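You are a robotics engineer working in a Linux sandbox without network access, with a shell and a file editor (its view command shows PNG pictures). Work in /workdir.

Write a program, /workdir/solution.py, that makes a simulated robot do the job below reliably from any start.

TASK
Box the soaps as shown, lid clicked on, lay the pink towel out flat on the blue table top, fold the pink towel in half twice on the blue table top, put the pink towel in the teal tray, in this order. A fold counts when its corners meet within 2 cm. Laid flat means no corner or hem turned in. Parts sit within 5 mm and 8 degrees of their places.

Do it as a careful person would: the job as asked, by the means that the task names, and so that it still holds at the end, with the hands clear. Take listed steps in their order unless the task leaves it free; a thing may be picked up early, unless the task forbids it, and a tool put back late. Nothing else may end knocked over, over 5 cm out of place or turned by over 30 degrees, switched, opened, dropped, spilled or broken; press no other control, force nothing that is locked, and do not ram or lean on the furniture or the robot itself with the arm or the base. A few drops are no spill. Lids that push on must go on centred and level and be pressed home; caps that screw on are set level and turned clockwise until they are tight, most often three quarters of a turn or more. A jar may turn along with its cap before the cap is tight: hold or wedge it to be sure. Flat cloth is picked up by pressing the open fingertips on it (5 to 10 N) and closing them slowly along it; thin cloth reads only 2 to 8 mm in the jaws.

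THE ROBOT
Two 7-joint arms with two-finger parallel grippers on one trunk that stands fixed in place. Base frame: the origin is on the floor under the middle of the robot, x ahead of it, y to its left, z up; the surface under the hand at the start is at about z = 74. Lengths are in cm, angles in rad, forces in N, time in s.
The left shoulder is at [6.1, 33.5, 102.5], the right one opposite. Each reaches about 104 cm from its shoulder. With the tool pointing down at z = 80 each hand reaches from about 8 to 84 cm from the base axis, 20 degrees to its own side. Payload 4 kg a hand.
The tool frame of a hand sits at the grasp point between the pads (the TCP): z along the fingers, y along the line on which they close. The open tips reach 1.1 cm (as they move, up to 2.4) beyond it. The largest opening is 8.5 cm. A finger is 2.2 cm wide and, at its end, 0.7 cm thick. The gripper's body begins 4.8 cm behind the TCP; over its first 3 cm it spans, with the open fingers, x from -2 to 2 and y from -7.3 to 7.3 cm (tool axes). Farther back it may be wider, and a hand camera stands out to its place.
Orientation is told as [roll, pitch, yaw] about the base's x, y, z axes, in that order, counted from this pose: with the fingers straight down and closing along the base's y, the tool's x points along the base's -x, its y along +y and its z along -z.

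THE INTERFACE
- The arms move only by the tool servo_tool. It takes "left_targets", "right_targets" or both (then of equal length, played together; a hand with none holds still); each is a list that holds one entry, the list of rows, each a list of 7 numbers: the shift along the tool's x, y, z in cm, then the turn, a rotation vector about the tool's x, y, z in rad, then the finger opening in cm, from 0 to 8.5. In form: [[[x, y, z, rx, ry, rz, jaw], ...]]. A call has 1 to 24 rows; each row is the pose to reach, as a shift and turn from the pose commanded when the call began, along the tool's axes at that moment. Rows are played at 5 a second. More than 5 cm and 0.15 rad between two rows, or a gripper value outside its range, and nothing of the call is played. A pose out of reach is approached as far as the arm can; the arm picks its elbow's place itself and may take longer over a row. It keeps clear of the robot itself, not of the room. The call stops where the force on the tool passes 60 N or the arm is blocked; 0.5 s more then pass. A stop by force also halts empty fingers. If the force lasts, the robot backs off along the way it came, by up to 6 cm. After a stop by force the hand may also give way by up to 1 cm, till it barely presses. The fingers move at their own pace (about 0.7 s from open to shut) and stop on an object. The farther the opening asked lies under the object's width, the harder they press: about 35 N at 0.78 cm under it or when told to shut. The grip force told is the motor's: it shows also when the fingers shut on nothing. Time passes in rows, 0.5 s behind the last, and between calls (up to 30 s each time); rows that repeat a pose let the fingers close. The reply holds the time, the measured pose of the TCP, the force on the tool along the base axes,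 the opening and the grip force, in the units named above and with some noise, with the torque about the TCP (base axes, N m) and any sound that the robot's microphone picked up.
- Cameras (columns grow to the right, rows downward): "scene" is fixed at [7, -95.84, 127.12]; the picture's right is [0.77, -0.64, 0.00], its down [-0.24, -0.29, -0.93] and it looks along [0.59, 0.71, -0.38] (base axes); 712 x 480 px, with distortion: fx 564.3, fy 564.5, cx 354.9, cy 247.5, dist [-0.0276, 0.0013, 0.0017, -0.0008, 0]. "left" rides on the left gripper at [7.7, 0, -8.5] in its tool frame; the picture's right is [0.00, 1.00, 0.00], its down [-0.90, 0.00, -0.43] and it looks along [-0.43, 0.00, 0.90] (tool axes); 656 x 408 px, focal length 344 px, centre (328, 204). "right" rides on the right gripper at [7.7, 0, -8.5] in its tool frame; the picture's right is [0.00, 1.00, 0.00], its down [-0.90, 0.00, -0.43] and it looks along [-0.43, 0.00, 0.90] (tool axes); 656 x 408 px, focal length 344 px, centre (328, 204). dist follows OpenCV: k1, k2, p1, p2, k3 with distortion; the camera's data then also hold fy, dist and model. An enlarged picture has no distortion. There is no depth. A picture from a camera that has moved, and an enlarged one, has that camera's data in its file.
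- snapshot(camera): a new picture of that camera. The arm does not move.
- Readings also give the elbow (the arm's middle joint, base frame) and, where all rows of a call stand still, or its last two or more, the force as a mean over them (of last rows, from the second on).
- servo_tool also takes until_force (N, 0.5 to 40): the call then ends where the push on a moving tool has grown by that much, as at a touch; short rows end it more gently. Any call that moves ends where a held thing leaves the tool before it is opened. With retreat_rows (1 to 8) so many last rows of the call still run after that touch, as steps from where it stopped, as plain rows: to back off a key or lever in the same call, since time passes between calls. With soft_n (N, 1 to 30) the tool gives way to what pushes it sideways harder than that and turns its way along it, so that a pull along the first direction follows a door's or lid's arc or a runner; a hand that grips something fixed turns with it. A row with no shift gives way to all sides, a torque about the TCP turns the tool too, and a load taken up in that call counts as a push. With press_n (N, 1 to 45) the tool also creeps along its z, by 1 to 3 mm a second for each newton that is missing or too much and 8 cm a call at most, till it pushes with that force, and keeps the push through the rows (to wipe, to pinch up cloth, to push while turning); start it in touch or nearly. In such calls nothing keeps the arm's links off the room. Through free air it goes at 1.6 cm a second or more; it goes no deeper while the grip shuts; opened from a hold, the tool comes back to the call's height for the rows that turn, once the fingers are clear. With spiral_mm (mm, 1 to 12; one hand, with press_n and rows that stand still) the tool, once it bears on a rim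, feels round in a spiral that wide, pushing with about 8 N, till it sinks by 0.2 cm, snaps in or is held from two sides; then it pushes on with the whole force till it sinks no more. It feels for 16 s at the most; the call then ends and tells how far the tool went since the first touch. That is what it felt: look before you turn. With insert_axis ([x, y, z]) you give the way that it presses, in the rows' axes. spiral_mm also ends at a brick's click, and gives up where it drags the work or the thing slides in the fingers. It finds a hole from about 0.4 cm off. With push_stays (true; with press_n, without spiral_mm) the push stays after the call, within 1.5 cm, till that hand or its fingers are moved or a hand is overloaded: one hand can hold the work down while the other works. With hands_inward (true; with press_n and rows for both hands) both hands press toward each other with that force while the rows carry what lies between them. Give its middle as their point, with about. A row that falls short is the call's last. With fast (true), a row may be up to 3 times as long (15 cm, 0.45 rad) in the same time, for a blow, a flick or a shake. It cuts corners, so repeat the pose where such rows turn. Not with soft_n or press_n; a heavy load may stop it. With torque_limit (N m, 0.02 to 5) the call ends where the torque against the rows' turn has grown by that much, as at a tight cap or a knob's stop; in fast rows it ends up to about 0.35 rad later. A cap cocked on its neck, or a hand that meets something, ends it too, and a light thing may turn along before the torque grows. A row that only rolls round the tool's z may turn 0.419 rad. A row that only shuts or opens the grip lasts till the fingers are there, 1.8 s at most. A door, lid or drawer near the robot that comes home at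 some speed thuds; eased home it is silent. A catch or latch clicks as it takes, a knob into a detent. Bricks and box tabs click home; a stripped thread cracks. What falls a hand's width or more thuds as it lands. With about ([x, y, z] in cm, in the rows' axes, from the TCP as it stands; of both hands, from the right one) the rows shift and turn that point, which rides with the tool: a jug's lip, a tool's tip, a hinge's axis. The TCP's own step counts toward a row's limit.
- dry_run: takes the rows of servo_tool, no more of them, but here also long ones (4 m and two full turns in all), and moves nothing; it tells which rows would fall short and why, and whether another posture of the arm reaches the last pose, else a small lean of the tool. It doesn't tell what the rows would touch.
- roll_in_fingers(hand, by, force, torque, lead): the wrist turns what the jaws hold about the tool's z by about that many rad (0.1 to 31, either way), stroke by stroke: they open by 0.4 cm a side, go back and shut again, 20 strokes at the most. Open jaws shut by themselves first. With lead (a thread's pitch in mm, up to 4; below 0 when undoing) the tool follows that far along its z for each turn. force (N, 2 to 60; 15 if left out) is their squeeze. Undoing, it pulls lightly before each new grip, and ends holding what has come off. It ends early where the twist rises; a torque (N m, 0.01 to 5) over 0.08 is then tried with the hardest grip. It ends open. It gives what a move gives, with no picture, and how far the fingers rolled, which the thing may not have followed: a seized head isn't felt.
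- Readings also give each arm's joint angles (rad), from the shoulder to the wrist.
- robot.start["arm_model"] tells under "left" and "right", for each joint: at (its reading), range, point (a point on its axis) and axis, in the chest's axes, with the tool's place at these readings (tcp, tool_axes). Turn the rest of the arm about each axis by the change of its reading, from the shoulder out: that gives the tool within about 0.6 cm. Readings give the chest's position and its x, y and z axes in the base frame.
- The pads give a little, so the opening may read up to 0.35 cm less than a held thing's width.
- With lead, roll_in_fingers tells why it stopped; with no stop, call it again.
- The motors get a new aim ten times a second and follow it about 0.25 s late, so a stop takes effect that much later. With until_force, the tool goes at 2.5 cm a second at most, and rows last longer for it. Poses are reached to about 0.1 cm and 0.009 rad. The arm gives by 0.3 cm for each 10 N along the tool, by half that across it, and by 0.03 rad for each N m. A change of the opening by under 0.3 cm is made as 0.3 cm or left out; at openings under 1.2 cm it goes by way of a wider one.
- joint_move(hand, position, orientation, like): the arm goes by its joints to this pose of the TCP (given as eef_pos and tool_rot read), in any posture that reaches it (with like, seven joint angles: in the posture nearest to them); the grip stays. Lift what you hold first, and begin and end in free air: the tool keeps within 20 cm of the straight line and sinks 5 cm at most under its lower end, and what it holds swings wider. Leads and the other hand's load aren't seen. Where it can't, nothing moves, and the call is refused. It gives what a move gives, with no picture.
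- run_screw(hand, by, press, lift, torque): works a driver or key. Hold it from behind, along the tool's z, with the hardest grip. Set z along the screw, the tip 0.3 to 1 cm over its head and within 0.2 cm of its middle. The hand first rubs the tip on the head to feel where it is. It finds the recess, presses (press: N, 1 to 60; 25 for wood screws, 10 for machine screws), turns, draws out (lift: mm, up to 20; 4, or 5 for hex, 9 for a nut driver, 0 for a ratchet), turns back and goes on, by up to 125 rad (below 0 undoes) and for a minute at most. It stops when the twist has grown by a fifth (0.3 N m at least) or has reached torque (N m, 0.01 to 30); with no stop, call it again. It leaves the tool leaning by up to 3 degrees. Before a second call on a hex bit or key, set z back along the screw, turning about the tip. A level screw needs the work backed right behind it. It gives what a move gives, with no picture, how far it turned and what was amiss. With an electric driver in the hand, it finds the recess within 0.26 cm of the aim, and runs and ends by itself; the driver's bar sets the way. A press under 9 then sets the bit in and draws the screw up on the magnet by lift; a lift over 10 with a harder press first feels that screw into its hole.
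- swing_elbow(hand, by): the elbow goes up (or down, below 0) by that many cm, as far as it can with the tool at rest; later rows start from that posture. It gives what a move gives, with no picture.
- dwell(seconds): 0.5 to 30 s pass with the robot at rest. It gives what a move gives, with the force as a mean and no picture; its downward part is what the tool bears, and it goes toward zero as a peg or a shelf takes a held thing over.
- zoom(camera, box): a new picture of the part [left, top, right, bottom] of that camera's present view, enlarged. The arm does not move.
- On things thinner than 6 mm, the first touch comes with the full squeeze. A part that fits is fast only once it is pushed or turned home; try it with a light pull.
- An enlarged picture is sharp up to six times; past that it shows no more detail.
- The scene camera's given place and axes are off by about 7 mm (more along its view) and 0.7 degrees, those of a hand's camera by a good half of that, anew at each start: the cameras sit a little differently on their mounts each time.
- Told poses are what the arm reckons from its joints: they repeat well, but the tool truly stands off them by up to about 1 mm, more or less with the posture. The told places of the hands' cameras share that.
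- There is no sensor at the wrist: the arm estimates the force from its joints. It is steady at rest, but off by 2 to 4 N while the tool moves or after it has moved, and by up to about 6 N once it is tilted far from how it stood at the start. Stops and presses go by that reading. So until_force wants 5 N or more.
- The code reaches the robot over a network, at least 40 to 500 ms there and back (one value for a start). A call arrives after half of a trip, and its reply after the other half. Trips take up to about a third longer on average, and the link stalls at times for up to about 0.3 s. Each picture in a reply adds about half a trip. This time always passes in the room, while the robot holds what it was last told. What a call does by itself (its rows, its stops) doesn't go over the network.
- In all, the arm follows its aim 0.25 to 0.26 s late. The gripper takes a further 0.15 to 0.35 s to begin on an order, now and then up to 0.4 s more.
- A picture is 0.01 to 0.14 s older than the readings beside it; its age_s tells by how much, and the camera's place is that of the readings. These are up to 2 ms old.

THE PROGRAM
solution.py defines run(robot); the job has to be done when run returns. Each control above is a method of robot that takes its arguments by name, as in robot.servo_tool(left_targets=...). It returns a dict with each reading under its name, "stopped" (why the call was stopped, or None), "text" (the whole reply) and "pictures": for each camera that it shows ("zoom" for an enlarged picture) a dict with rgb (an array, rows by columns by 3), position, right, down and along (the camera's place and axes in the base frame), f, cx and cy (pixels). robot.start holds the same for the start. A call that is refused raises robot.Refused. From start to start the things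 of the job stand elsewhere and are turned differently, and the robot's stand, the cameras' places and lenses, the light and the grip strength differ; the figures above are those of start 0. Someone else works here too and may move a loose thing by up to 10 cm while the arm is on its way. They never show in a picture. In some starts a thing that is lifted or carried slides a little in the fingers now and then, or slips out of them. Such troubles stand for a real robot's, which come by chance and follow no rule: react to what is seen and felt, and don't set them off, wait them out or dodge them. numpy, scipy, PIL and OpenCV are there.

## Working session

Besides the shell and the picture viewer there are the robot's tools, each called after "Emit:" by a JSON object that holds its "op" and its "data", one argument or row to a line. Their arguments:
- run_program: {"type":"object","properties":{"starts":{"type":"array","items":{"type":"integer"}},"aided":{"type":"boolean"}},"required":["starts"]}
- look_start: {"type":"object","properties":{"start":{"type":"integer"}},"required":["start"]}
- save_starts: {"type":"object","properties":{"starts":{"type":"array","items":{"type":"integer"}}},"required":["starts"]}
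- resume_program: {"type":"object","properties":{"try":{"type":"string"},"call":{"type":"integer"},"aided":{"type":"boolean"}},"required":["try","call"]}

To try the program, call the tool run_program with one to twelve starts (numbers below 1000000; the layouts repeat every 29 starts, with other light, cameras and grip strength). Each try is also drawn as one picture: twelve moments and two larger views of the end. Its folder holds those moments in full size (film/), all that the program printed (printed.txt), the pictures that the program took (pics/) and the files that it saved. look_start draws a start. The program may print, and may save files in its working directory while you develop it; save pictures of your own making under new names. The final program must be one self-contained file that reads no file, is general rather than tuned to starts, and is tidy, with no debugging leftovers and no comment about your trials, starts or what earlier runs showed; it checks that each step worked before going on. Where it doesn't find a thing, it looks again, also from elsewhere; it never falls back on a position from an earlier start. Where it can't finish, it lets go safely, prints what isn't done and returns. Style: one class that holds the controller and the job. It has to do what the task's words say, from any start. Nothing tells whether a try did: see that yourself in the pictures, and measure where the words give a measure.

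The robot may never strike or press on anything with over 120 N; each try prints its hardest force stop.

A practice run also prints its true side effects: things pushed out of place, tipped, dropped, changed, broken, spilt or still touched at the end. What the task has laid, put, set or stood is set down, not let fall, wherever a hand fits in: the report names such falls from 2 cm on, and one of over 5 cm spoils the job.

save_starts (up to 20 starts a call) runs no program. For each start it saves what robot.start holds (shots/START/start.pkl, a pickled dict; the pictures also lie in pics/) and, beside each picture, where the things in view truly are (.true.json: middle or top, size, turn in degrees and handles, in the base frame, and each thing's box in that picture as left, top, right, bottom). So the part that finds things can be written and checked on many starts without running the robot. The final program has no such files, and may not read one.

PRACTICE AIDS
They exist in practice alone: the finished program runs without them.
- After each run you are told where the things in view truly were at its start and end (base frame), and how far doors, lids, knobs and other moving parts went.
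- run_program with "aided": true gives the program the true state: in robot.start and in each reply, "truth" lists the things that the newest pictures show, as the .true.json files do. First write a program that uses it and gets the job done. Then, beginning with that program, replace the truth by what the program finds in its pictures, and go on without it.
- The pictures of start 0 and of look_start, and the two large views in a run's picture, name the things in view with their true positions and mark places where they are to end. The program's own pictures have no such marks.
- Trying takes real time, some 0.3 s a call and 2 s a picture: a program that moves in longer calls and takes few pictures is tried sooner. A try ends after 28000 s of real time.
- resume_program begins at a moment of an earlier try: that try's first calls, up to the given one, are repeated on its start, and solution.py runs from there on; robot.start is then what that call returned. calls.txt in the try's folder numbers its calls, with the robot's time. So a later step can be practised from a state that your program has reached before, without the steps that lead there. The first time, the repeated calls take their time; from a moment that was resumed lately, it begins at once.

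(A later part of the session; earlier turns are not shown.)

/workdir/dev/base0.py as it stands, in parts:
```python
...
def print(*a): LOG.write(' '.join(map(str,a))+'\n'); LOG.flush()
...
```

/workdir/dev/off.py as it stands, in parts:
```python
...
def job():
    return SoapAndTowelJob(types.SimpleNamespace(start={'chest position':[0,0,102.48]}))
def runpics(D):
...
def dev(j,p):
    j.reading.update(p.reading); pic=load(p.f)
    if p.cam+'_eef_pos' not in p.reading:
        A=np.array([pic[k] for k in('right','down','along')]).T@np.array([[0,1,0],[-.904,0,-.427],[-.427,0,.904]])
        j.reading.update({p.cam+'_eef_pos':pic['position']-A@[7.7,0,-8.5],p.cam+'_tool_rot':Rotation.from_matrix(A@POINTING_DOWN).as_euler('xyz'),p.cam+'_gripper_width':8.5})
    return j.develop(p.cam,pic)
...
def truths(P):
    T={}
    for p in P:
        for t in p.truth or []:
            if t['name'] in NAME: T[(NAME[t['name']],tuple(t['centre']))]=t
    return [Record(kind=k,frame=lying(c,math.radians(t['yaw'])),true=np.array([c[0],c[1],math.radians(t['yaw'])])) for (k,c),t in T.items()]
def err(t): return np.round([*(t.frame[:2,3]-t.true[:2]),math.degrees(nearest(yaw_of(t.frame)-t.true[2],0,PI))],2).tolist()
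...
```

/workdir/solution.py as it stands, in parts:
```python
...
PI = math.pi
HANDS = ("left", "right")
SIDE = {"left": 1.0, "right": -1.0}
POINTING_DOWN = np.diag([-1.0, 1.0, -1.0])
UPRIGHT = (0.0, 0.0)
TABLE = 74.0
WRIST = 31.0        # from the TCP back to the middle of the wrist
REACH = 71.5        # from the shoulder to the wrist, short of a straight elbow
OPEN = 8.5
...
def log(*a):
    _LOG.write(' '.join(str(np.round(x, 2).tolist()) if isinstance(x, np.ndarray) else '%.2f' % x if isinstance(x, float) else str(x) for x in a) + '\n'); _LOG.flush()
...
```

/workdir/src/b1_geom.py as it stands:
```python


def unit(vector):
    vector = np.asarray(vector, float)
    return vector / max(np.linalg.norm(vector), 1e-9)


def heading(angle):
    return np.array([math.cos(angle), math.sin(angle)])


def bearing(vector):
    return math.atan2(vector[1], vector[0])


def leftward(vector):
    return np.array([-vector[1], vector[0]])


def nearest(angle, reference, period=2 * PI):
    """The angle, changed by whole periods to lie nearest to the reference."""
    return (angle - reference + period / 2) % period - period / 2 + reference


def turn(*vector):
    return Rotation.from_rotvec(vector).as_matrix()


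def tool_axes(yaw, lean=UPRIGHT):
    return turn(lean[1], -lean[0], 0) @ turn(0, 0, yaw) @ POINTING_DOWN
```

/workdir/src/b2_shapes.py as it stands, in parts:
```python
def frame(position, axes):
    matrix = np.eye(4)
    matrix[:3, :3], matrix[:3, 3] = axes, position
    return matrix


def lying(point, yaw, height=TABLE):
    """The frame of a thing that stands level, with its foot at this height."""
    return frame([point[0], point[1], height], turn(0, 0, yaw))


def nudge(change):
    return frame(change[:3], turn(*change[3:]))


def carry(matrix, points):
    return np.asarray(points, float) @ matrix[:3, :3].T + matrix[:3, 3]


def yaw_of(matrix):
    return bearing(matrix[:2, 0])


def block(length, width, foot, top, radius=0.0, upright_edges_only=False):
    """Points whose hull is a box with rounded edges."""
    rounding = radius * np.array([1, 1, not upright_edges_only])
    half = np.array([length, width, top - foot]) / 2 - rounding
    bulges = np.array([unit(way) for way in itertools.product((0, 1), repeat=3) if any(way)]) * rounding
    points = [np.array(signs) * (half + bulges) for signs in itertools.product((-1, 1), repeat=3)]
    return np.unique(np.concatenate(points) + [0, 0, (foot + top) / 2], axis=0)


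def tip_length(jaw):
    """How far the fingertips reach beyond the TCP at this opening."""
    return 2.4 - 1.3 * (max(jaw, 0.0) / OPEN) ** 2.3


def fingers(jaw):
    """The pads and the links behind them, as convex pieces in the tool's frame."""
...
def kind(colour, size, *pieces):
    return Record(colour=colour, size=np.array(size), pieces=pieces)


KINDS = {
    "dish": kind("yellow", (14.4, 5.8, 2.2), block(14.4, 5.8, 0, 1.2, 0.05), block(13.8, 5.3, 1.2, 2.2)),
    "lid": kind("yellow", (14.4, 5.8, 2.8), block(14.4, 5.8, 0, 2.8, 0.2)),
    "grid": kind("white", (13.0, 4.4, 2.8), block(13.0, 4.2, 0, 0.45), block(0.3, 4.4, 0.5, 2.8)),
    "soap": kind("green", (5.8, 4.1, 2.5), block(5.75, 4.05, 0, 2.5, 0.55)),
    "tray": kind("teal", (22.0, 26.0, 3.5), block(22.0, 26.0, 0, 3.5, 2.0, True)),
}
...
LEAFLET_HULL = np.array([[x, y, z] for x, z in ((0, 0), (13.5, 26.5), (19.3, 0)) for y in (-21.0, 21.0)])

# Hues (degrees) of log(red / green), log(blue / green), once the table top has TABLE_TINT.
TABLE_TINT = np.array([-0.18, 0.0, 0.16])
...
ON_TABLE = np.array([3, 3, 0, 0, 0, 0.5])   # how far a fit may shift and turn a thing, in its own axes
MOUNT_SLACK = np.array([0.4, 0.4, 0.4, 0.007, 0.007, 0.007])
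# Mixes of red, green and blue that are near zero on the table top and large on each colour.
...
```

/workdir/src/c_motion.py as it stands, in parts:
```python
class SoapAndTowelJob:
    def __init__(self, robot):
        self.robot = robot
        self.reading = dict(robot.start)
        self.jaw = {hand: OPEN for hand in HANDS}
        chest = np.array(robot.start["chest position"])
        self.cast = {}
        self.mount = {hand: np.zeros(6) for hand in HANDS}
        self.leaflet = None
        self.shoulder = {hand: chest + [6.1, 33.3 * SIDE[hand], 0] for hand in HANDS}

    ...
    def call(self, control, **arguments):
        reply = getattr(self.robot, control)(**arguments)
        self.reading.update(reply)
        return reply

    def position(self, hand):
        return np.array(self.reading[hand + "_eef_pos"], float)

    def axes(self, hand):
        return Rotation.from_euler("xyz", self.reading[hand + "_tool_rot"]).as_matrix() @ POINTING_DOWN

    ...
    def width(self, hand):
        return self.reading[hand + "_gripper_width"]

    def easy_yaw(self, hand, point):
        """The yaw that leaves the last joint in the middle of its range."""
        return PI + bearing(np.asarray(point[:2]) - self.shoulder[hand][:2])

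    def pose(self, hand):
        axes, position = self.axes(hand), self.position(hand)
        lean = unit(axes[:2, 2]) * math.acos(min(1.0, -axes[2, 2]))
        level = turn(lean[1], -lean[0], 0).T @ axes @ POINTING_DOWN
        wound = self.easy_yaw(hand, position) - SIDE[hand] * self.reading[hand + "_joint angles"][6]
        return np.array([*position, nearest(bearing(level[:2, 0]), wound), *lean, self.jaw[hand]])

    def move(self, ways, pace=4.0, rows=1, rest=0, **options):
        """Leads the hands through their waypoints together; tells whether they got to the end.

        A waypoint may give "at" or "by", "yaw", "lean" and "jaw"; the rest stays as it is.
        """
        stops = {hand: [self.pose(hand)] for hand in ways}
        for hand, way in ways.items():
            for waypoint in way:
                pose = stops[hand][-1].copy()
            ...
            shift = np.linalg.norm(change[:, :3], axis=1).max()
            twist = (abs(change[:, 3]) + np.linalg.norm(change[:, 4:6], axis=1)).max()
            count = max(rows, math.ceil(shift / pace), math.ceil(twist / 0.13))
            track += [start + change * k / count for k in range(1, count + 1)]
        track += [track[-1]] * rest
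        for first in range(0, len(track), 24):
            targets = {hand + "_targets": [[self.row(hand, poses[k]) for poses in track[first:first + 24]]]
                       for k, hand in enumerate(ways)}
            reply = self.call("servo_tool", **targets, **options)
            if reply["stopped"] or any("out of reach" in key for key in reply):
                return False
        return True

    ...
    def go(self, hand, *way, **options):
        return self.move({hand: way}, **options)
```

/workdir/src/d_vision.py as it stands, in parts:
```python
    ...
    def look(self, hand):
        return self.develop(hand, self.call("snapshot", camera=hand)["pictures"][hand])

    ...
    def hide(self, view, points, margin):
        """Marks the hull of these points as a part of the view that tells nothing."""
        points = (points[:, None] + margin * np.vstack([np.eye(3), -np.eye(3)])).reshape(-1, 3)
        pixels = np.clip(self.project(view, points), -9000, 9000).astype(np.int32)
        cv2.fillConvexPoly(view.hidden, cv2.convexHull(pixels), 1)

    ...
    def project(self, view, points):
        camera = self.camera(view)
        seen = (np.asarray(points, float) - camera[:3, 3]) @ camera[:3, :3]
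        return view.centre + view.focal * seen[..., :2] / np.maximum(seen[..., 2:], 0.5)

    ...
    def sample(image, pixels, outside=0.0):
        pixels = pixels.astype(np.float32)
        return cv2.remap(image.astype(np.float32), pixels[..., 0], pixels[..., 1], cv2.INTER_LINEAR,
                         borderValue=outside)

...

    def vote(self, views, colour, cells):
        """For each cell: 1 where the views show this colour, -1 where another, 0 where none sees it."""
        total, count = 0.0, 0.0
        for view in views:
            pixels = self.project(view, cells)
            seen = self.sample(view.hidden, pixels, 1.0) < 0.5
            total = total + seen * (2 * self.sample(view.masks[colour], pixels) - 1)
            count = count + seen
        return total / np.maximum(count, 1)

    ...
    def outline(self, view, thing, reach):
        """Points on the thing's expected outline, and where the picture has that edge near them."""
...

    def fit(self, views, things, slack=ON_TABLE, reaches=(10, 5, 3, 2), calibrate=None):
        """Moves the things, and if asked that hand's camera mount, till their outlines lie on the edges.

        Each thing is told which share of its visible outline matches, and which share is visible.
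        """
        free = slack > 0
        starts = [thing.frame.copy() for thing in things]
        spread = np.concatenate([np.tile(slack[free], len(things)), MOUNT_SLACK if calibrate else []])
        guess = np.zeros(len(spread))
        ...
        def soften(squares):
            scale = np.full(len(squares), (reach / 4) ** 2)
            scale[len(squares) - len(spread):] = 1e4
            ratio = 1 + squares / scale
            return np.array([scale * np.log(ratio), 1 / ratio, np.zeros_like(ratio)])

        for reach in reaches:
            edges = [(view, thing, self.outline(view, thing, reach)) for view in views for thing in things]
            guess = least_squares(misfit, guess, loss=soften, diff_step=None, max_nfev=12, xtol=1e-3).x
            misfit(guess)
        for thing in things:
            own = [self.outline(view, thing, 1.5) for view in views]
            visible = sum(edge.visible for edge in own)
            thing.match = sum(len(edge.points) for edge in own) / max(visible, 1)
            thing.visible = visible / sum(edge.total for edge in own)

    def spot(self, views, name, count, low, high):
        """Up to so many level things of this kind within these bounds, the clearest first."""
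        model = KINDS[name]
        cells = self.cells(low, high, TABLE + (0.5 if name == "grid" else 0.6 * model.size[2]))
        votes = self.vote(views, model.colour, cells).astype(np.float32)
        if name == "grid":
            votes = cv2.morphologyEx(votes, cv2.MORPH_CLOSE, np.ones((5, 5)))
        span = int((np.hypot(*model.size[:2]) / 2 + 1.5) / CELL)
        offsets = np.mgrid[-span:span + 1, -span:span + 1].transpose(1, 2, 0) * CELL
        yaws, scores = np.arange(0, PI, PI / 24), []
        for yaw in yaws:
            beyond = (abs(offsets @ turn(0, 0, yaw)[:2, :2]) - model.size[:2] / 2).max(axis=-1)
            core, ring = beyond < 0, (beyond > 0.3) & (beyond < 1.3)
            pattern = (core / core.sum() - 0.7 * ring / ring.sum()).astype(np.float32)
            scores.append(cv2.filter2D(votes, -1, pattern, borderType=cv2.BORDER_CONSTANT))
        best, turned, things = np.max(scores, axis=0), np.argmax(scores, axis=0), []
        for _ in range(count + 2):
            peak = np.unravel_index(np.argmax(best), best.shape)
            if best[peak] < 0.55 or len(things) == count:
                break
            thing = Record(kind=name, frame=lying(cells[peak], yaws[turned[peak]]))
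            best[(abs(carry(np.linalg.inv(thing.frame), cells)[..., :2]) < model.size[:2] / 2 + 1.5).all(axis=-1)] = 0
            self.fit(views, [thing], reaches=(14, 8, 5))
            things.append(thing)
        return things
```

View /workdir/tmp/m.png

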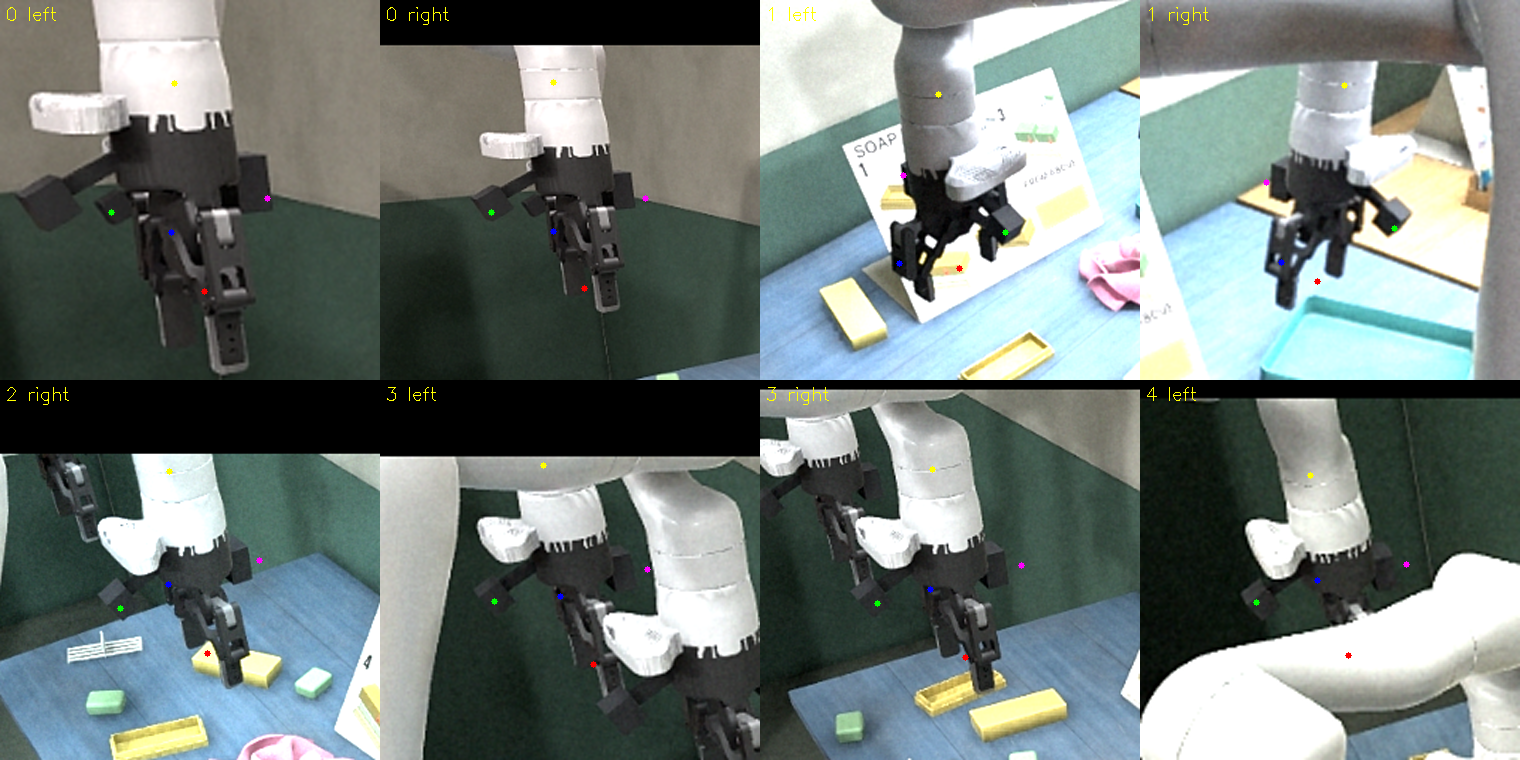

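```bash
cd /workdir
python3 - <<'E'
s=open('src/b2_shapes.py').read()
s=s.replace("block(22.0, 26.0, 0, 3.5, 2.0, True)","block(21.9, 25.9, 0, 3.5, 1.7, True)")
s=s.replace("# Hues (degrees)","""# The hand behind its fingers, as balls in the tool's frame: x, y, z, radius.
HAND_BALLS = np.array([[0, 0, -10, 4.2], [0, 0, -15, 4.7], [0, 0, -21, 4.7], [0, 0, -28, 5.2], [8.3, 0, -9.7, 2.3],
                       [6, 2.8, -16, 2.4], [6, -2.8, -16, 2.4], [-5, 0, -10.5, 2.4]])
# How each part is held: the tool's yaw on it, the fingertips' height over its foot, and the openings to come
# at it, to hold it and to let it go.
GRIPS = {
    "grid": Record(yaw=PI / 2, tips=1.2, wide=3.0, tight=0.0, loose=2.0),
    "soap": Record(yaw=0.0, tips=0.9, wide=6.4, tight=3.2, loose=5.2),
    "lid": Record(yaw=0.0, tips=1.0, wide=8.2, tight=5.0, loose=7.6),
    "box": Record(yaw=0.0, tips=1.8, wide=8.2, tight=5.0, loose=7.6),
}
# Where the parts' feet sit in the dish's frame.
GRID_SEAT, SOAP_SEATS, LID_SEAT = (0, 0, 0.4), ((3.3, 0, 0.9), (-3.3, 0, 0.9)), (0, 0, 1.2)
HOVER = 83.5        # of the TCP, for a close look
CARRY = 3.7         # of a carried part's foot over the table

# Hues (degrees)""")
s=s.replace('''    "grid": kind(''','''    "box": kind("yellow", (14.4, 5.8, 4.0), block(14.4, 5.8, 0, 4.0, 0.2)),
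    "grid": kind(''')
s=s.replace("MOUNT_SLACK =","ASKEW = np.array([2, 2, 1.5, 0.2, 0.2, 0.3])\nMOUNT_SLACK =")
s=s.replace("def block(",'''def box_distance(box, half, points):
    """From these points to the box with this middle frame; below zero inside it."""
    beyond = abs(carry(np.linalg.inv(box), points)) - half
    return np.linalg.norm(np.maximum(beyond, 0), axis=-1) + np.minimum(beyond.max(axis=-1), 0)


def block(''')
open('src/b2_shapes.py','w').write(s)
s=open('src/b1_geom.py').read()
s+='''

def yaw_and_lean(axes):
    lean = unit(axes[:2, 2]) * math.acos(min(1.0, -axes[2, 2]))
    return bearing((turn(lean[1], -lean[0], 0).T @ axes @ POINTING_DOWN)[:2, 0]), lean
'''
open('src/b1_geom.py','w').write(s)
s=open('src/c_motion.py').read()
a=s.index("        axes, position = self.axes(hand)"); b=s.index("    def move(")
s=s[:a]+'''        position, (yaw, lean) = self.position(hand), yaw_and_lean(self.axes(hand))
        wound = self.easy_yaw(hand, position) - SIDE[hand] * self.reading[hand + "_joint angles"][6]
        return np.array([*position, nearest(yaw, wound), *lean, self.jaw[hand]])

    def reaches(self, hand, point, lean=UPRIGHT):
        wrist = np.asarray(point) - WRIST * tool_axes(0, lean)[:, 2]
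        return np.linalg.norm(wrist - self.shoulder[hand]) <= REACH

    def lean_to_reach(self, hand, point):
        """The least outward lean with which the hand gets there."""
        outward = unit((np.asarray(point) - self.shoulder[hand])[:2])
        return next((outward * lean for lean in np.arange(0, 0.9, 0.05) if self.reaches(hand, point, outward * lean)),
                    outward * 0.9)

'''+s[b:]
s=s.replace('''            reply = self.call("servo_tool", **targets, **options)
''','''            reply = self.call("servo_tool", **targets, **options)
            self.sounds += str(reply.get("heard") or "")
''')
s=s.replace("        self.leaflet = None\n","        self.sounds = \"\"\n        self.table = self.leaflet = self.dish = self.tray = None\n        self.loose = []\n        self.cloth = np.zeros((0, 2))\n")
s+='''
    def settle_posture(self, hand, point, yaw=PI, lean=UPRIGHT):
        """Goes to a pose high in free air by the joints, into the posture with the elbow on top."""
        pan = self.easy_yaw(hand, point) - PI
        roll = nearest(yaw, pan + PI) - pan - PI
        like = [-SIDE[hand] * pan, 0.3, 0.0, 1.7, 0.0, 1.1, -SIDE[hand] * roll]
        orientation = Rotation.from_matrix(tool_axes(yaw, lean) @ POINTING_DOWN).as_euler("xyz")
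        try:
            self.call("joint_move", hand=hand, position=[float(value) for value in point],
                      orientation=orientation.tolist(), like=[float(value) for value in like])
        except self.robot.Refused:
            self.go(hand, dict(at=point, yaw=yaw, lean=lean))

    def is_wound_up(self, hand):
        angles = self.reading[hand + "_joint angles"]
        return abs(angles[2]) > 1.5 or abs(angles[4]) > 1.7

    def rise(self, hand, height):
        if self.position(hand)[2] < height - 0.3:
            point = [*self.position(hand)[:2], height]
            lean = self.pose(hand)[4:6]
            self.go(hand, dict(at=point, lean=lean if self.reaches(hand, point, lean) else self.lean_to_reach(hand, point)))

    def stand_by(self, hand):
        """Takes the empty hand out of the way, to its own side."""
        self.rise(hand, 86)
        point = [46, 38 * SIDE[hand], 99]
        self.travel(hand, point, PI, jaw=OPEN)
        if self.is_wound_up(hand):
            self.settle_posture(hand, point)

    # ------------------------------------------------------------------ room to move

    def room(self, points, besides=(), cloth=True):
        """From these points to the nearest thing on the table."""
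        points = np.asarray(points, float)
        slope = math.atan2(*LEAFLET_HULL[2, ::2])
        card = self.leaflet @ nudge([0, 0, 0, 0, slope, 0]) @ nudge([6, 0, 14.9, 0, 0, 0])
        gaps = [box_distance(card, [6, 21, 14.9], points)]
        for thing in self.loose + [self.dish, self.tray]:
            if thing is not None and not any(thing is other for other in besides):
                size = KINDS[thing.kind].size + [0, 0, 1.2 * (thing.kind == "dish")]
                gaps.append(box_distance(thing.frame @ nudge([0, 0, size[2] / 2, 0, 0, 0]), size / 2, points))
        if cloth and len(self.cloth):
            across = np.linalg.norm(points[:, None, :2] - self.cloth, axis=2).min(axis=1)
            gaps.append(np.hypot(across, np.maximum(points[:, 2] - TABLE - 4.5, 0)) - 0.6)
        return np.min(gaps, axis=0)

    def hand_room(self, point, yaw, lean, jaw, **ignored):
        balls = np.vstack([HAND_BALLS, np.pad(np.concatenate(fingers(jaw)), ((0, 0), (0, 1)))])
        tool = frame(point, tool_axes(yaw, lean))
        return (self.room(carry(tool, balls[:, :3]), **ignored) - balls[:, 3]).min()

    def travel(self, hand, point, yaw, lean=UPRIGHT, jaw=None, besides=(), **options):
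        """Goes to a pose by the first of a few ways that keeps the hand clear."""
        start = self.pose(hand)
        goal = np.array([*point, nearest(yaw, self.easy_yaw(hand, point)), *lean, start[6] if jaw is None else jaw])
        inward = [-12, 0, 0, 0, 0, 0, 0]
        ways = [[goal], [np.r_[goal[:3], start[3], goal[4:]], goal], [np.r_[start[:3], goal[3], start[4:]], goal],
                [start + inward, goal], [goal + inward, goal], [start + inward, goal + inward, goal]]

        def room(way):
            poses = np.concatenate([np.linspace(a, b, 9)[1:] for a, b in zip([start] + way, way)])
            return min([self.hand_room(pose[:3], pose[3], pose[4:6], pose[6], besides=besides, cloth=False)
                        for pose in poses[:-1]] + [1.5])

        way = ways[0] if room(ways[0]) >= 1.5 else max(ways, key=room)
        return self.go(hand, *[dict(at=pose[:3], yaw=pose[3], lean=pose[4:6], jaw=pose[6]) for pose in way], **options)

    def overlook(self, hand, point, height=104.0, lean=0.42):
        """A view from above, with this point on the table in the part that the fingers leave free."""
        place = [min(point[0] - (0.27 + lean - 0.42) * (height - 63), self.table.near + 26), point[1], height]
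        self.rise(hand, 86)
        self.travel(hand, place, PI, (lean, 0), OPEN)
        return self.look(hand)
'''
open('src/c_motion.py','w').write(s)

s=open('src/d_vision.py').read()
s=s.replace('''    def vote(self, views, colour, cells):
        """For each cell: 1 where the views show this colour''','''    def vote(self, views, colours, cells):
        """For each cell: 1 where the views show one of these colours''')
s=s.replace("total = total + seen * (2 * self.sample(view.masks[colour], pixels) - 1)","mask = np.any([view.masks[colour] for colour in colours], axis=0)\n            total = total + seen * (2 * self.sample(mask, pixels) - 1)")
s=s.replace('''        votes = self.vote(views, model.colour, cells).astype(np.float32)''','''        colours = ("yellow", "white", "green") if name == "dish" else (model.colour,)
        votes = self.vote(views, colours, cells).astype(np.float32)''')
s=s.replace('''    def spot(self, views, name, count, low, high):
        """Up to so many level things of this kind within these bounds, the clearest first."""
        model = KINDS[name]
''','''    def spot(self, views, name, count, around=None):
        """Up to so many things of this kind, on the whole table or around a point, the clearest first."""
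        model = KINDS[name]
        low, high = (self.table.near - 3, self.table.right), (self.table.near + 64, self.table.left + 3)
        if around is not None:
            low, high = np.maximum(low, around[:2] - 28), np.minimum(high, around[:2] + 28)
''')
s=s.replace('''            self.fit(views, [thing], reaches=(14, 8, 5))
            things.append(thing)
        return things
''','''            self.fit(views, [thing], reaches=(14, 8, 5), tolerance=4)
            if thing.match > 0.4 and (name not in ("dish", "lid") or self.is_hollow(views, thing) == (name == "dish")):
                things.append(thing)
        return things

    def is_hollow(self, views, thing):
        """Whether the top of this yellow thing shows the lines of a rim; a lid's top is smooth."""
        across, along = np.meshgrid(np.linspace(-2.45, 2.45, 50), np.linspace(-5, 5, 30))
        top = np.stack([along, across, np.full_like(along, KINDS[thing.kind].size[2])], axis=-1)
        steps = []
        for view in views:
            pixels = self.project(view, carry(thing.frame, top))
            rows = (self.sample(view.hidden, pixels, 1.0) < 0.5).all(axis=1)
            if rows.sum() >= 10:
                profile = np.log(self.sample(view.rgb[..., 1], pixels))[rows].mean(axis=0)
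                steps.append(abs(profile[4:] - 2 * profile[2:-2] + profile[:-4]).max())
        thing.steps = steps
        return bool(steps) and np.median(steps) > 0.1
''')
s=s.replace("reaches=(10, 5, 3, 2), calibrate=None):","reaches=(10, 5, 3, 2), tolerance=1.5, calibrate=None):").replace("self.outline(view, thing, 1.5)","self.outline(view, thing, tolerance)")
s=s.replace("loss=soften, diff_step=None, max_nfev","loss=soften, max_nfev").replace("for _ in range(count + 2):","for _ in range(count + 3):")
open('src/d_vision.py','w').write(s)
E
cat > src/e_survey.py <<'E'

    # ------------------------------------------------------------------ survey

    def survey(self):
        """Finds everything on the table, and from the same views how the cameras truly sit on the hands."""
        stations = [((37, 24, 104), PI, 0.42), ((50, 29, 102), 1.5 * PI, 0), ((50, 21, 102), 0.5 * PI, 0),
                    ((60, 24, 107), PI, 0.55)]
        views = {hand: [] for hand in HANDS}
        self.leaflet = None
        for number, ((x, y, z), yaw, lean) in enumerate(stations):
            ways = {hand: [dict(at=[x, y * SIDE[hand], z], yaw=yaw * SIDE[hand], lean=(lean, 0), jaw=OPEN)]
                    for hand in HANDS}
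            if number == 0:
                for hand in HANDS:
                    self.settle_posture(hand, [44, 26 * SIDE[hand], 104])
            self.move(ways)
            for hand in HANDS:
                views[hand].append(self.look(hand))
        self.study(views["left"], views["right"])

    def study(self, left, right):
        self.find_table(left + right)
        self.find_leaflet([left[-1], right[-1]])
        for view in left + right:
            self.hide(view, carry(self.leaflet, LEAFLET_HULL), 0.8)
        self.find_parts(left)
        trays = self.spot(right, "tray", 1)
        if self.dish is None or not trays:
            raise RuntimeError("the soap dish or the tray is not to be seen")
        self.tray = trays[0]
        self.fit(left, self.loose + [self.dish], reaches=(14, 10, 6, 3, 2), calibrate="left")
        self.fit(right, trays, reaches=(14, 10, 6, 3, 2), calibrate="right")
        self.map_cloth(left + right)

    def find_table(self, views):
        cells = self.cells((15, -85), (70, 85), TABLE)
        labels = ndimage.label(ndimage.binary_opening(self.vote(views, ["blue"], cells) > 0.2, iterations=2))[0]
        if not labels.any():
            raise RuntimeError("the blue table top is not to be seen")
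        top = labels == np.bincount(labels[labels > 0]).argmax()
        x, y = np.where(top, cells[..., 0], np.nan), np.where(top, cells[..., 1], np.nan)
        rows, columns = top.any(axis=1), top.any(axis=0)
        self.table = Record(near=np.percentile(np.nanmin(x[:, columns], axis=0), 30),
                            left=np.percentile(np.nanmax(y[rows], axis=1), 70),
                            right=np.percentile(np.nanmin(y[rows], axis=1), 30))

    def find_leaflet(self, views):
        """Its foot is the long straight front of the largest white patch."""
        cells = self.cells((self.table.near + 20, self.table.right), (self.table.near + 60, self.table.left), TABLE)
        labels = ndimage.label(ndimage.binary_opening(self.vote(views, ["white"], cells) > 0.1, iterations=2))[0]
        if not labels.any():
            raise RuntimeError("the leaflet is not to be seen")
        paper = labels == np.bincount(labels[labels > 0]).argmax()
        columns = np.flatnonzero(paper.any(axis=0))
        front = cells[paper.argmax(axis=0)[columns], columns, :2]
        lines = [(yaw, abs((front - point) @ heading(yaw)) < 0.6)
                 for yaw in np.arange(-0.6, 0.6, 0.015) for point in front[::8]]
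        yaw, on_line = max(lines, key=lambda line: line[1].sum())
        self.leaflet = lying(front[on_line][[0, -1]].mean(axis=0), yaw)

    def find_parts(self, views):
        """Notes the dish and the parts that do not sit in it."""
        self.dish = next(iter(self.spot(views, "dish", 1)), self.dish)
        parts = [part for name, count in (("grid", 1), ("soap", 2), ("lid", 1)) for part in self.spot(views, name, count)]
        self.loose = [part for part in parts if self.dish is None or not any(
            part.kind == name and np.linalg.norm(carry(self.dish.frame, seat)[:2] - part.frame[:2, 3]) < 2
            for name, seat in self.seated)]

    def map_cloth(self, views):
        cells = self.cells((self.table.near, self.table.right), (self.table.near + 55, self.table.left), TABLE + 1.5)[::4, ::4]
        self.cloth = cells[self.vote(views, ["pink"], cells) > 0.1, :2]

    def look_round(self):
        """Looks for the parts anew, from above."""
        views = [self.overlook("left", (self.table.near + 14, 28)),
                 self.overlook("left", (self.table.near + 42, 22), 107, 0.55)]
        self.find_parts(views)
E
cat > src/f_soap.py <<'E'

    # ------------------------------------------------------------------ handling parts

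    def grasp_yaw(self, part, point, jaw):
        """Of the two ways round to hold a part there, the one that is clear and easy for the wrist."""
        easy = self.easy_yaw("left", point)
        first = nearest(yaw_of(part.frame) + GRIPS.get(part.kind, GRIPS["lid"]).yaw, easy, PI)
        yaws = [yaw for yaw in (first, first - PI, first + PI) if abs(yaw - easy) < 2.5]
        return max(yaws, key=lambda yaw: min(1.0, self.hand_room(point, yaw, UPRIGHT, jaw, besides=[part], cloth=False)))

    def grasp(self, part):
        """The pose in which to take the part, and how much room the hand has there."""
        grip = GRIPS.get(part.kind, GRIPS["lid"])
        middle = carry(part.frame, [0, 0, grip.tips])
        point = middle + [0, 0, tip_length(grip.tight + 0.8)]
        yaw = self.grasp_yaw(part, point, grip.wide)
        for jaw in (grip.wide, grip.wide - 0.6, grip.wide - 1.2):
            room = self.hand_room(point, yaw, UPRIGHT, jaw, besides=[part, self.dish if self.is_in_dish(part) else None])
            if room > 0.5:
                break
        return Record(point=point, yaw=yaw, jaw=jaw,
                      possible=room > 0.1 and self.reaches("left", [*point[:2], HOVER]))

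    def is_in_dish(self, part):
        return (abs(carry(np.linalg.inv(self.dish.frame), part.frame[:3, 3])[:2]) < (8, 4)).all()

    def refit(self, view, thing):
        """Puts the thing where this view shows it, at or near its last place; tells whether it is there."""
        before = thing.frame
        slacks = [ON_TABLE] if thing.kind in ("dish", "tray", "box") else [ON_TABLE, ASKEW]
        for searching in (False, True):
            others = [other for other in self.loose if other is not thing and other.kind == thing.kind]
            starts = [found.frame for found in self.spot([view], thing.kind, 2, before[:3, 3])] if searching else [before]
            for start in sorted(starts, key=lambda start: np.linalg.norm((start - before)[:2, 3])):
                if searching and any(np.linalg.norm((start - other.frame)[:2, 3]) < 2 for other in others):
                    continue
                thing.frame = start
                for slack in slacks:
                    self.fit([view], [thing], slack, (16, 8, 4, 2))
                    if thing.match > 0.7 and thing.visible > 0.35:
                        return True
        thing.frame = before
        return False

    def hover(self, part):
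        """Looks at the part from close above till it is where the hand is; tells whether it was found."""
        for _ in range(4):
            grasp = self.grasp(part)
            point = [*grasp.point[:2], HOVER]
            self.rise("left", HOVER)
            if self.reaches("left", point) and self.hand_room(point, grasp.yaw, UPRIGHT, OPEN, cloth=False) > 0.3:
                self.travel("left", point, grasp.yaw, jaw=OPEN)
                self.view = self.look("left")
            else:
                self.view = self.overlook("left", point, 107, 0.55)
            if not self.refit(self.view, part):
                self.view = self.overlook("left", point)
                if not self.refit(self.view, part):
                    return False
            elif np.linalg.norm(part.frame[:2, 3] - point[:2]) < 1.5:
                return True
        return False

    def fetch_near(self, part):
        """Finds the part and, where the hand cannot get round it, first slides it to where it can."""
        for _ in range(3):
            if not self.hover(part):
                return False
            if self.grasp(part).possible:
                return True
            self.slide(part)
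        return False

    def footprint(self, part, place):
        size = KINDS[part.kind].size
        x, y = np.meshgrid(np.linspace(-0.5, 0.5, 9) * size[0], np.linspace(-0.5, 0.5, 3) * size[1])
        return carry(place, np.stack([x.ravel(), y.ravel(), np.full(x.size, 0.5)], axis=1))

    def free_at(self, part, place):
        """The room round a part that lay there, the table's edges counted."""
        points = self.footprint(part, place)
        return min(self.room(points, [part]).min(), points[:, 0].min() - self.table.near,
                   self.table.left - points[:, 1].max())

    def slide(self, part):
        """Draws a part to the nearest free place within reach, with the shut fingertips on its top."""
        start, goals = part.frame, []
        cramped = min(self.free_at(part, start), 1.0) - 0.3
        for angle in np.arange(0, 2 * PI, PI / 12):
            for distance in np.arange(1.5, 30, 1.5):
                place = frame([*heading(angle) * distance, 0], np.eye(3)) @ start
                if self.free_at(part, place) < cramped:
                    break
                part.frame = place
                if self.free_at(part, place) > 2.0 and self.reaches("left", place[:3, 3] + [2, 0, 10]) \
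                        and self.grasp(part).possible:
                    goals.append([*heading(angle) * distance, 0])
                    break
        part.frame = start
        if not goals:
            raise RuntimeError(f"the {part.kind} cannot be got at")
        shift = np.array(min(goals, key=np.linalg.norm))
        top = carry(start, [2.0, 0, 0.5] if part.kind == "grid" else [0, 0, KINDS[part.kind].size[2]])
        lean = self.lean_to_reach("left", top + [0, 0, 7])
        point = top - tip_length(0) * tool_axes(0, lean)[:, 2]
        easy = self.easy_yaw("left", point)
        yaw = max(easy + np.array([0, 0.5, -0.5, 1, -1, 1.57, -1.57, 2.1, -2.1]), key=lambda yaw: min(
            [2.0] + [self.hand_room(point + share * shift, yaw, lean, 0, besides=[part], cloth=False)
                     for share in (0, 0.5, 1)]))
        above = point + [0, 0, 4]
        self.travel("left", above + [0, 0, 3], yaw, self.lean_to_reach("left", above + [0, 0, 3]), 0)
        self.go("left", dict(at=point + [0, 0, 1.5], lean=lean))
        self.go("left", dict(at=point - [0, 0, 2.2 if part.kind == "dish" else 0.8]), pace=0.4, until_force=5)
        self.go("left", dict(by=shift), pace=0.8, press_n=6)
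        self.go("left", dict(by=[0, 0, 5]))
        part.frame = frame(shift, np.eye(3)) @ start

    def pick(self, part):
        """Takes the part up and tells whether it is held."""
        if not self.fetch_near(part):
            return False
        grasp = self.grasp(part)
        self.go("left", dict(at=[*grasp.point[:2], max(grasp.point[2] + 3.5, TABLE + 7)], yaw=grasp.yaw, lean=UPRIGHT,
                             jaw=grasp.jaw), rows=3, rest=2)
        self.go("left", dict(at=grasp.point), pace=0.5, until_force=9)
        if self.position("left")[2] > grasp.point[2] + 0.5:
            self.rise("left", HOVER)
            return False
        self.go("left", dict(jaw=GRIPS[part.kind].tight), rows=4, rest=3)
        self.grip = np.linalg.inv(self.tool("left")) @ part.frame
        self.grip[1, 3] = 0
        self.grip[:3, :3] = Rotation.align_vectors(
            [[0, 1, 0], [0, 0, 1]], [np.round(self.grip[1, :3]), self.grip[2, :3]], [np.inf, 1])[0].as_matrix()
        self.held = part
        return self.shift_held(frame([0, 0, self.carry_height(part) - part.frame[2, 3]], np.eye(3))
                               @ self.tool("left") @ self.grip, pace=1.5)

    def carry_height(self, part):
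        return TABLE + (1.2 if part.kind == "box" else CARRY + 0.4 * (part.kind == "lid"))

    def shift_held(self, place, far=False, **options):
        """Moves the held part to this frame, or that frame turned half round; tells whether it got there."""
        point = place[:3, 3]
        wanted = self.grasp_yaw(Record(kind=self.held.kind, frame=place), point + [0, 0, 3], self.jaw["left"]) \
            if far else self.pose("left")[3]
        tools = [place @ nudge([0, 0, 0, 0, 0, half]) @ np.linalg.inv(self.grip) for half in (0, PI)]
        tool = min(tools, key=lambda tool: abs(nearest(yaw_and_lean(tool[:3, :3])[0] - wanted, 0)))
        yaw, lean = yaw_and_lean(tool[:3, :3])
        if far:
            arrived = self.travel("left", tool[:3, 3], yaw, lean, besides=[self.held, self.dish], pace=2.5, **options)
        else:
            arrived = self.go("left", dict(at=tool[:3, 3], yaw=yaw, lean=lean), **options)
        self.held.frame = self.tool("left") @ self.grip
        return arrived

    def bring_over(self, place):
        """Carries the held part to this frame, low, but over whatever lies on the way."""
        part = self.held
        passed = np.linspace(part.frame[:3, 3], place[:3, 3], 12)[:, :2]
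        reach = np.hypot(*KINDS[part.kind].size[:2]) / 2
        if len(self.cloth) and np.linalg.norm(passed[2:-2, None] - self.cloth, axis=2).min() < reach - 3.5:
            over = frame([0, 0, TABLE + 7 - place[2, 3]], np.eye(3))
            return self.shift_held(over @ part.frame) and self.shift_held(over @ place, far=True) \
                and self.shift_held(place)
        return self.shift_held(place, far=True)

    def inspect_held(self):
        """Sees how the part now sits in the fingers. Gives the view without it, or None where it is gone."""
        part, view = self.held, self.look("left")
        part.frame = self.tool("left") @ self.grip
        slack = [0.1, 0.7, 0.7, 0.15, 0.01, 0.01] if part.kind == "grid" else [0.7, 0.05, 0.7, 0.01, 0.15, 0.01]
        self.fit([view], [part], np.array(slack), (30, 15, 7, 3, 2))
        grip = np.linalg.inv(self.tool("left")) @ part.frame
        if part.match < 0.55 or abs(grip[2, 3] - self.grip[2, 3]) > 2 or self.width("left") < GRIPS[part.kind].tight + 0.3 - (part.kind == "grid"):
            return None
        self.grip = grip
        for piece in KINDS[part.kind].pieces:
            self.hide(view, carry(part.frame, piece), 0.15)
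        return view

    def let_go(self):
        """Opens the fingers where they are and draws them up."""
        part, self.held = self.held, None
        part.frame = self.tool("left") @ self.grip
        self.go("left", dict(jaw=GRIPS[part.kind].loose), rows=3, rest=2)
        self.go("left", dict(by=[0, 0, 2.5]), dict(at=[*self.position("left")[:2], max(HOVER, self.position("left")[2] + 3)]), pace=1.5)

    def lower_held(self, place):
        """Lowers the held part to this frame till it touches; gives how far above it that was."""
        self.shift_held(frame([0, 0, self.held.frame[2, 3] - place[2, 3]], np.eye(3)) @ place, rows=2, rest=1)
        self.shift_held(place, pace=0.4, until_force=7)
        return self.held.frame[2, 3] - place[2, 3]

    def put_aside(self):
        """Sets the held part down on the nearest free spot."""
        part = self.held
        places = [lying(part.frame[:2, 3] + heading(angle) * distance, yaw_of(part.frame))
                  for distance in range(0, 30, 3) for angle in np.arange(0, 2 * PI, PI / 6)]
        free = (place for place in places if self.free_at(part, place) > 3 and self.reaches("left", place[:3, 3] + [0, 0, 10]))
        place = next(free, places[0])
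        self.shift_held(frame([0, 0, max(part.frame[2, 3] - TABLE, CARRY)], np.eye(3)) @ place, pace=2)
        self.lower_held(place @ nudge([0, 0, -0.3, 0, 0, 0]))
        self.let_go()

    # ------------------------------------------------------------------ the soap box

    def box_soaps(self):
        for name, seat in [("grid", GRID_SEAT)] + [("soap", seat) for seat in SOAP_SEATS] + [("lid", LID_SEAT)]:
            self.install(name, seat)
            self.seated.append((name, seat))

    def install(self, name, seat):
        for attempt in range(6):
            parts = [part for part in self.loose if part.kind == name]
            if not parts or not self.fetch_dish(first=not self.seated or attempt > 0):
                self.look_round()
                continue
            part = min(parts, key=lambda part: np.linalg.norm((part.frame - self.dish.frame)[:2, 3]))
            if self.pick(part) and self.insert(seat):
                self.let_go()
                if self.close_lid(part) if name == "lid" else self.sits(part, seat):
                    self.loose = [other for other in self.loose if other is not part]
                    return
            else:
                if self.held is not None:
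                    self.put_aside() if self.inspect_held() else self.let_go()
                self.look_round()
        raise RuntimeError(f"the {name} does not sit in its place")

    def fetch_dish(self, first):
        """Sees to it that the dish is known closely and stands where the hand can work over it."""
        return not first and self.grasp(self.dish).possible or self.keeping_ends(self.fetch_near, self.dish)

    def keeping_ends(self, find, *arguments):
        """Runs a search for the dish so that its ends keep their names."""
        before = yaw_of(self.dish.frame)
        found = find(*arguments)
        self.dish.frame = lying(self.dish.frame[:2, 3], nearest(yaw_of(self.dish.frame), before, PI))
        return found

    def insert(self, seat):
        """Carries the held part to the dish and lowers it into its seat; tells whether it went in."""
        part = self.held
        short = {"grid": -0.1, "soap": 0.1, "lid": -0.1}[part.kind]
        for _ in range(4):
            before = self.dish.frame
            place = before @ nudge([*seat, 0, 0, 0])
            height = self.carry_height(part) - place[2, 3]
            # A lid would hide the dish, so it is first held beside it.
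            sides = [place @ nudge([0, side * (part.kind == "lid"), height, 0, 0, 0]) for side in (9.5, -9.5)]
            self.bring_over(max(sides, key=lambda side: (
                self.reaches("left", side[:3, 3] + [0, 0, 4]), min(self.free_at(part, side), 3),
                -np.linalg.norm((side - part.frame)[:2, 3]))))
            view = self.inspect_held()
            if view is None or not self.keeping_ends(self.follow_dish, view) or not self.grasp(self.dish).possible:
                return False
            change = np.linalg.inv(before) @ self.dish.frame
            if np.linalg.norm(change[:2, 3]) > 1 or abs(yaw_of(change)) > 0.12:
                continue
            if np.linalg.norm(change[:2, 3]) < 0.2 and abs(yaw_of(change)) < 0.02:
                self.dish.frame = before
            place = self.dish.frame @ nudge([*seat, 0, 0, 0])
            # The fingertips are to stay just over the dish's rim where they are wider than its opening.
            tips = -carry(np.linalg.inv(self.grip), [0, 0, tip_length(self.width("left"))])[2] * -1
            rest = max(short, 2.35 - seat[2] - tips) if part.kind == "soap" else short
            if self.lower_held(place @ nudge([0, 0, rest, 0, 0, 0])) < (0.8 if part.kind == "lid" else 0.45):
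                return part.kind != "lid" or self.press_held()
            self.shift_held(place @ nudge([0, 0, height, 0, 0, 0]), pace=1.5)
        return False

    def follow_dish(self, view):
        """Finds the dish from the loaded hand, if need be by looking round low over the table."""
        if self.refit(view, self.dish):
            return True
        start, views = self.held.frame, [view]
        for step in ([7, 7], [7, -7], [-7, -7], [-7, 7]):
            place = frame([*step, 0], np.eye(3)) @ start
            if self.reaches("left", place[:3, 3] + [0, 0, 4]) and self.free_at(self.held, place) > 0:
                self.shift_held(place, pace=2.5)
                views.append(self.inspect_held())
                if views[-1] is None:
                    return False
                for found in self.spot(views, "dish", 1, self.dish.frame[:3, 3]):
                    self.dish.frame = found.frame
                    return True
        return False

    def press_held(self):
        self.sounds = ""
        self.go("left", {}, rows=8, press_n=20)
        return True

    def sits(self, part, seat):
        """Looks whether the part lies level in its seat."""
        self.go("left", dict(at=[*self.dish.frame[:2, 3], HOVER], jaw=OPEN, lean=UPRIGHT), rest=1)
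        view = self.look("left")
        if not self.keeping_ends(self.refit, view, self.dish) and not self.keeping_ends(self.hover, self.dish):
            return False
        place = self.dish.frame @ nudge([*seat, 0, 0, 0])
        part.frame = place
        self.fit([view], [part], ASKEW / 3, (12, 6, 3, 2))
        off = np.linalg.inv(place) @ part.frame
        return part.match > 0.5 and (abs(off[:3, 3]) < (0.55, 0.55, 0.6)).all() and off[2, 2] > 0.985

    def close_lid(self, lid):
        """Presses the lid home with the fingertips till it has clicked."""
        for along, force in ((0, 28), (4.5, 28), (-4.5, 28), (0, 40)):
            if "snap" in self.sounds or "click" in self.sounds:
                self.dish = Record(kind="box", frame=self.dish.frame)
                return True
            top = carry(self.dish.frame, [along, 0, 4.0 + tip_length(0)])
            self.go("left", dict(at=top + [0, 0, 3], jaw=0), rows=4, rest=2)
            self.go("left", dict(at=top), pace=0.4, until_force=6)
            self.go("left", {}, rows=8, press_n=force)
            self.go("left", dict(by=[0, 0, 3]))
        return False
E
sed -i 's/        self.loose = \[\]/        self.loose, self.seated = [], []\n        self.held = self.grip = self.view = None/' src/c_motion.py
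cat > tmp/t1.py <<'E'
exec(open('/workdir/dev/off.py').read())
for D in sorted(glob.glob('runs/018*')):
    j=job(); P=[p for p in runpics(D) if p.cam!='scene' and p.n>0]
    V=[dev(j,p) for p in P]; T=truths(P)
    L=[v for v in V if v.hand=='left']; R=[v for v in V if v.hand=='right']
    t0=time.time(); j.study(L[:4],R[:4]); print(D,'%.1fs'%(time.time()-t0),j.table,np.round(carry(j.leaflet,[9.65,0,0]),1),round(math.degrees(yaw_of(j.leaflet))-90),len(j.cloth))
    for t in j.loose+[j.dish,j.tray]:
        t.true=min([u for u in T if u.kind==t.kind],key=lambda u:np.linalg.norm(u.frame[:2,3]-t.frame[:2,3])).true
        print('  ',t.kind,err(t),round(t.match,2),np.round(getattr(t,'steps',[]),2),j.grasp(t).possible if t.kind!='tray' else '')
E
python3 tmp/t1.py
```

```text
runs/018_start0 7.4s namespace(near=np.float64(39.25), left=np.float64(61.5), right=np.float64(-58.25)) [89.6 -8.3 74. ] -86 345
   grid [-0.07, -0.16, 0.34] 0.99 [] True
   soap [-0.11, -0.17, -0.27] 1.0 [] True
   soap [-0.09, -0.1, -0.3] 0.98 [] True
   lid [-0.1, -0.16, -0.31] 0.99 [0.01] False
   dish [-0.07, -0.09, -0.16] 1.0 [0.53 0.7  0.33] True
   tray [-1.12, -2.6, -89.59] 0.56 [] 
runs/018_start1 6.7s namespace(near=np.float64(34.5), left=np.float64(56.75), right=np.float64(-62.75)) [88.8  1.1 74. ] -96 333
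   grid [-0.02, -0.23, 0.1] 0.98 [] True
   soap [-0.09, -0.3, -0.33] 1.0 [] True
   soap [-0.08, -0.2, 0.3] 0.91 [] True
   lid [-7.65, -46.74, -81.14] 0.63 [] False
   dish [-0.07, -0.19, -0.63] 1.0 [0.37 0.52 0.4  0.5 ] True
   tray [0.4, -0.06, 0.41] 0.92 [] 
runs/018_start2 6.2s namespace(near=np.float64(29.0), left=np.float64(62.25), right=np.float64(-58.5)) [ 82.7 -16.8  74. ] -85 368
   grid [-0.0, 0.12, 0.19] 0.95 [] True
   soap [-0.04, 0.11, 0.12] 0.97 [] True
   soap [-0.02, 0.07, 0.2] 1.0 [] True
   lid [0.02, 0.09, -0.15] 0.99 [0.43 0.01 0.01] True
   dish [-0.09, 0.08, 0.35] 0.99 [0.24 0.47 0.52 0.62] True
   tray [-0.25, -0.16, -0.36] 0.98 [] 
runs/018_start3 5.9s namespace(near=np.float64(34.5), left=np.float64(52.0), right=np.float64(-65.25)) [92.  -6.7 74. ] -89 325
   grid [0.08, -0.02, -0.34] 0.99 [] True
   soap [0.12, 0.06, 0.0] 1.0 [] True
   soap [0.03, 0.06, 0.1] 1.0 [] True
   lid [0.14, 0.02, -0.16] 0.97 [0.02 0.01 0.01] True
   dish [0.08, 0.04, 0.15] 1.0 [0.72 1.17 1.3  0.94] True
   tray [-0.26, -0.06, 0.12] 0.92 [] <string>:525: RuntimeWarning: divide by zero encountered in log
```

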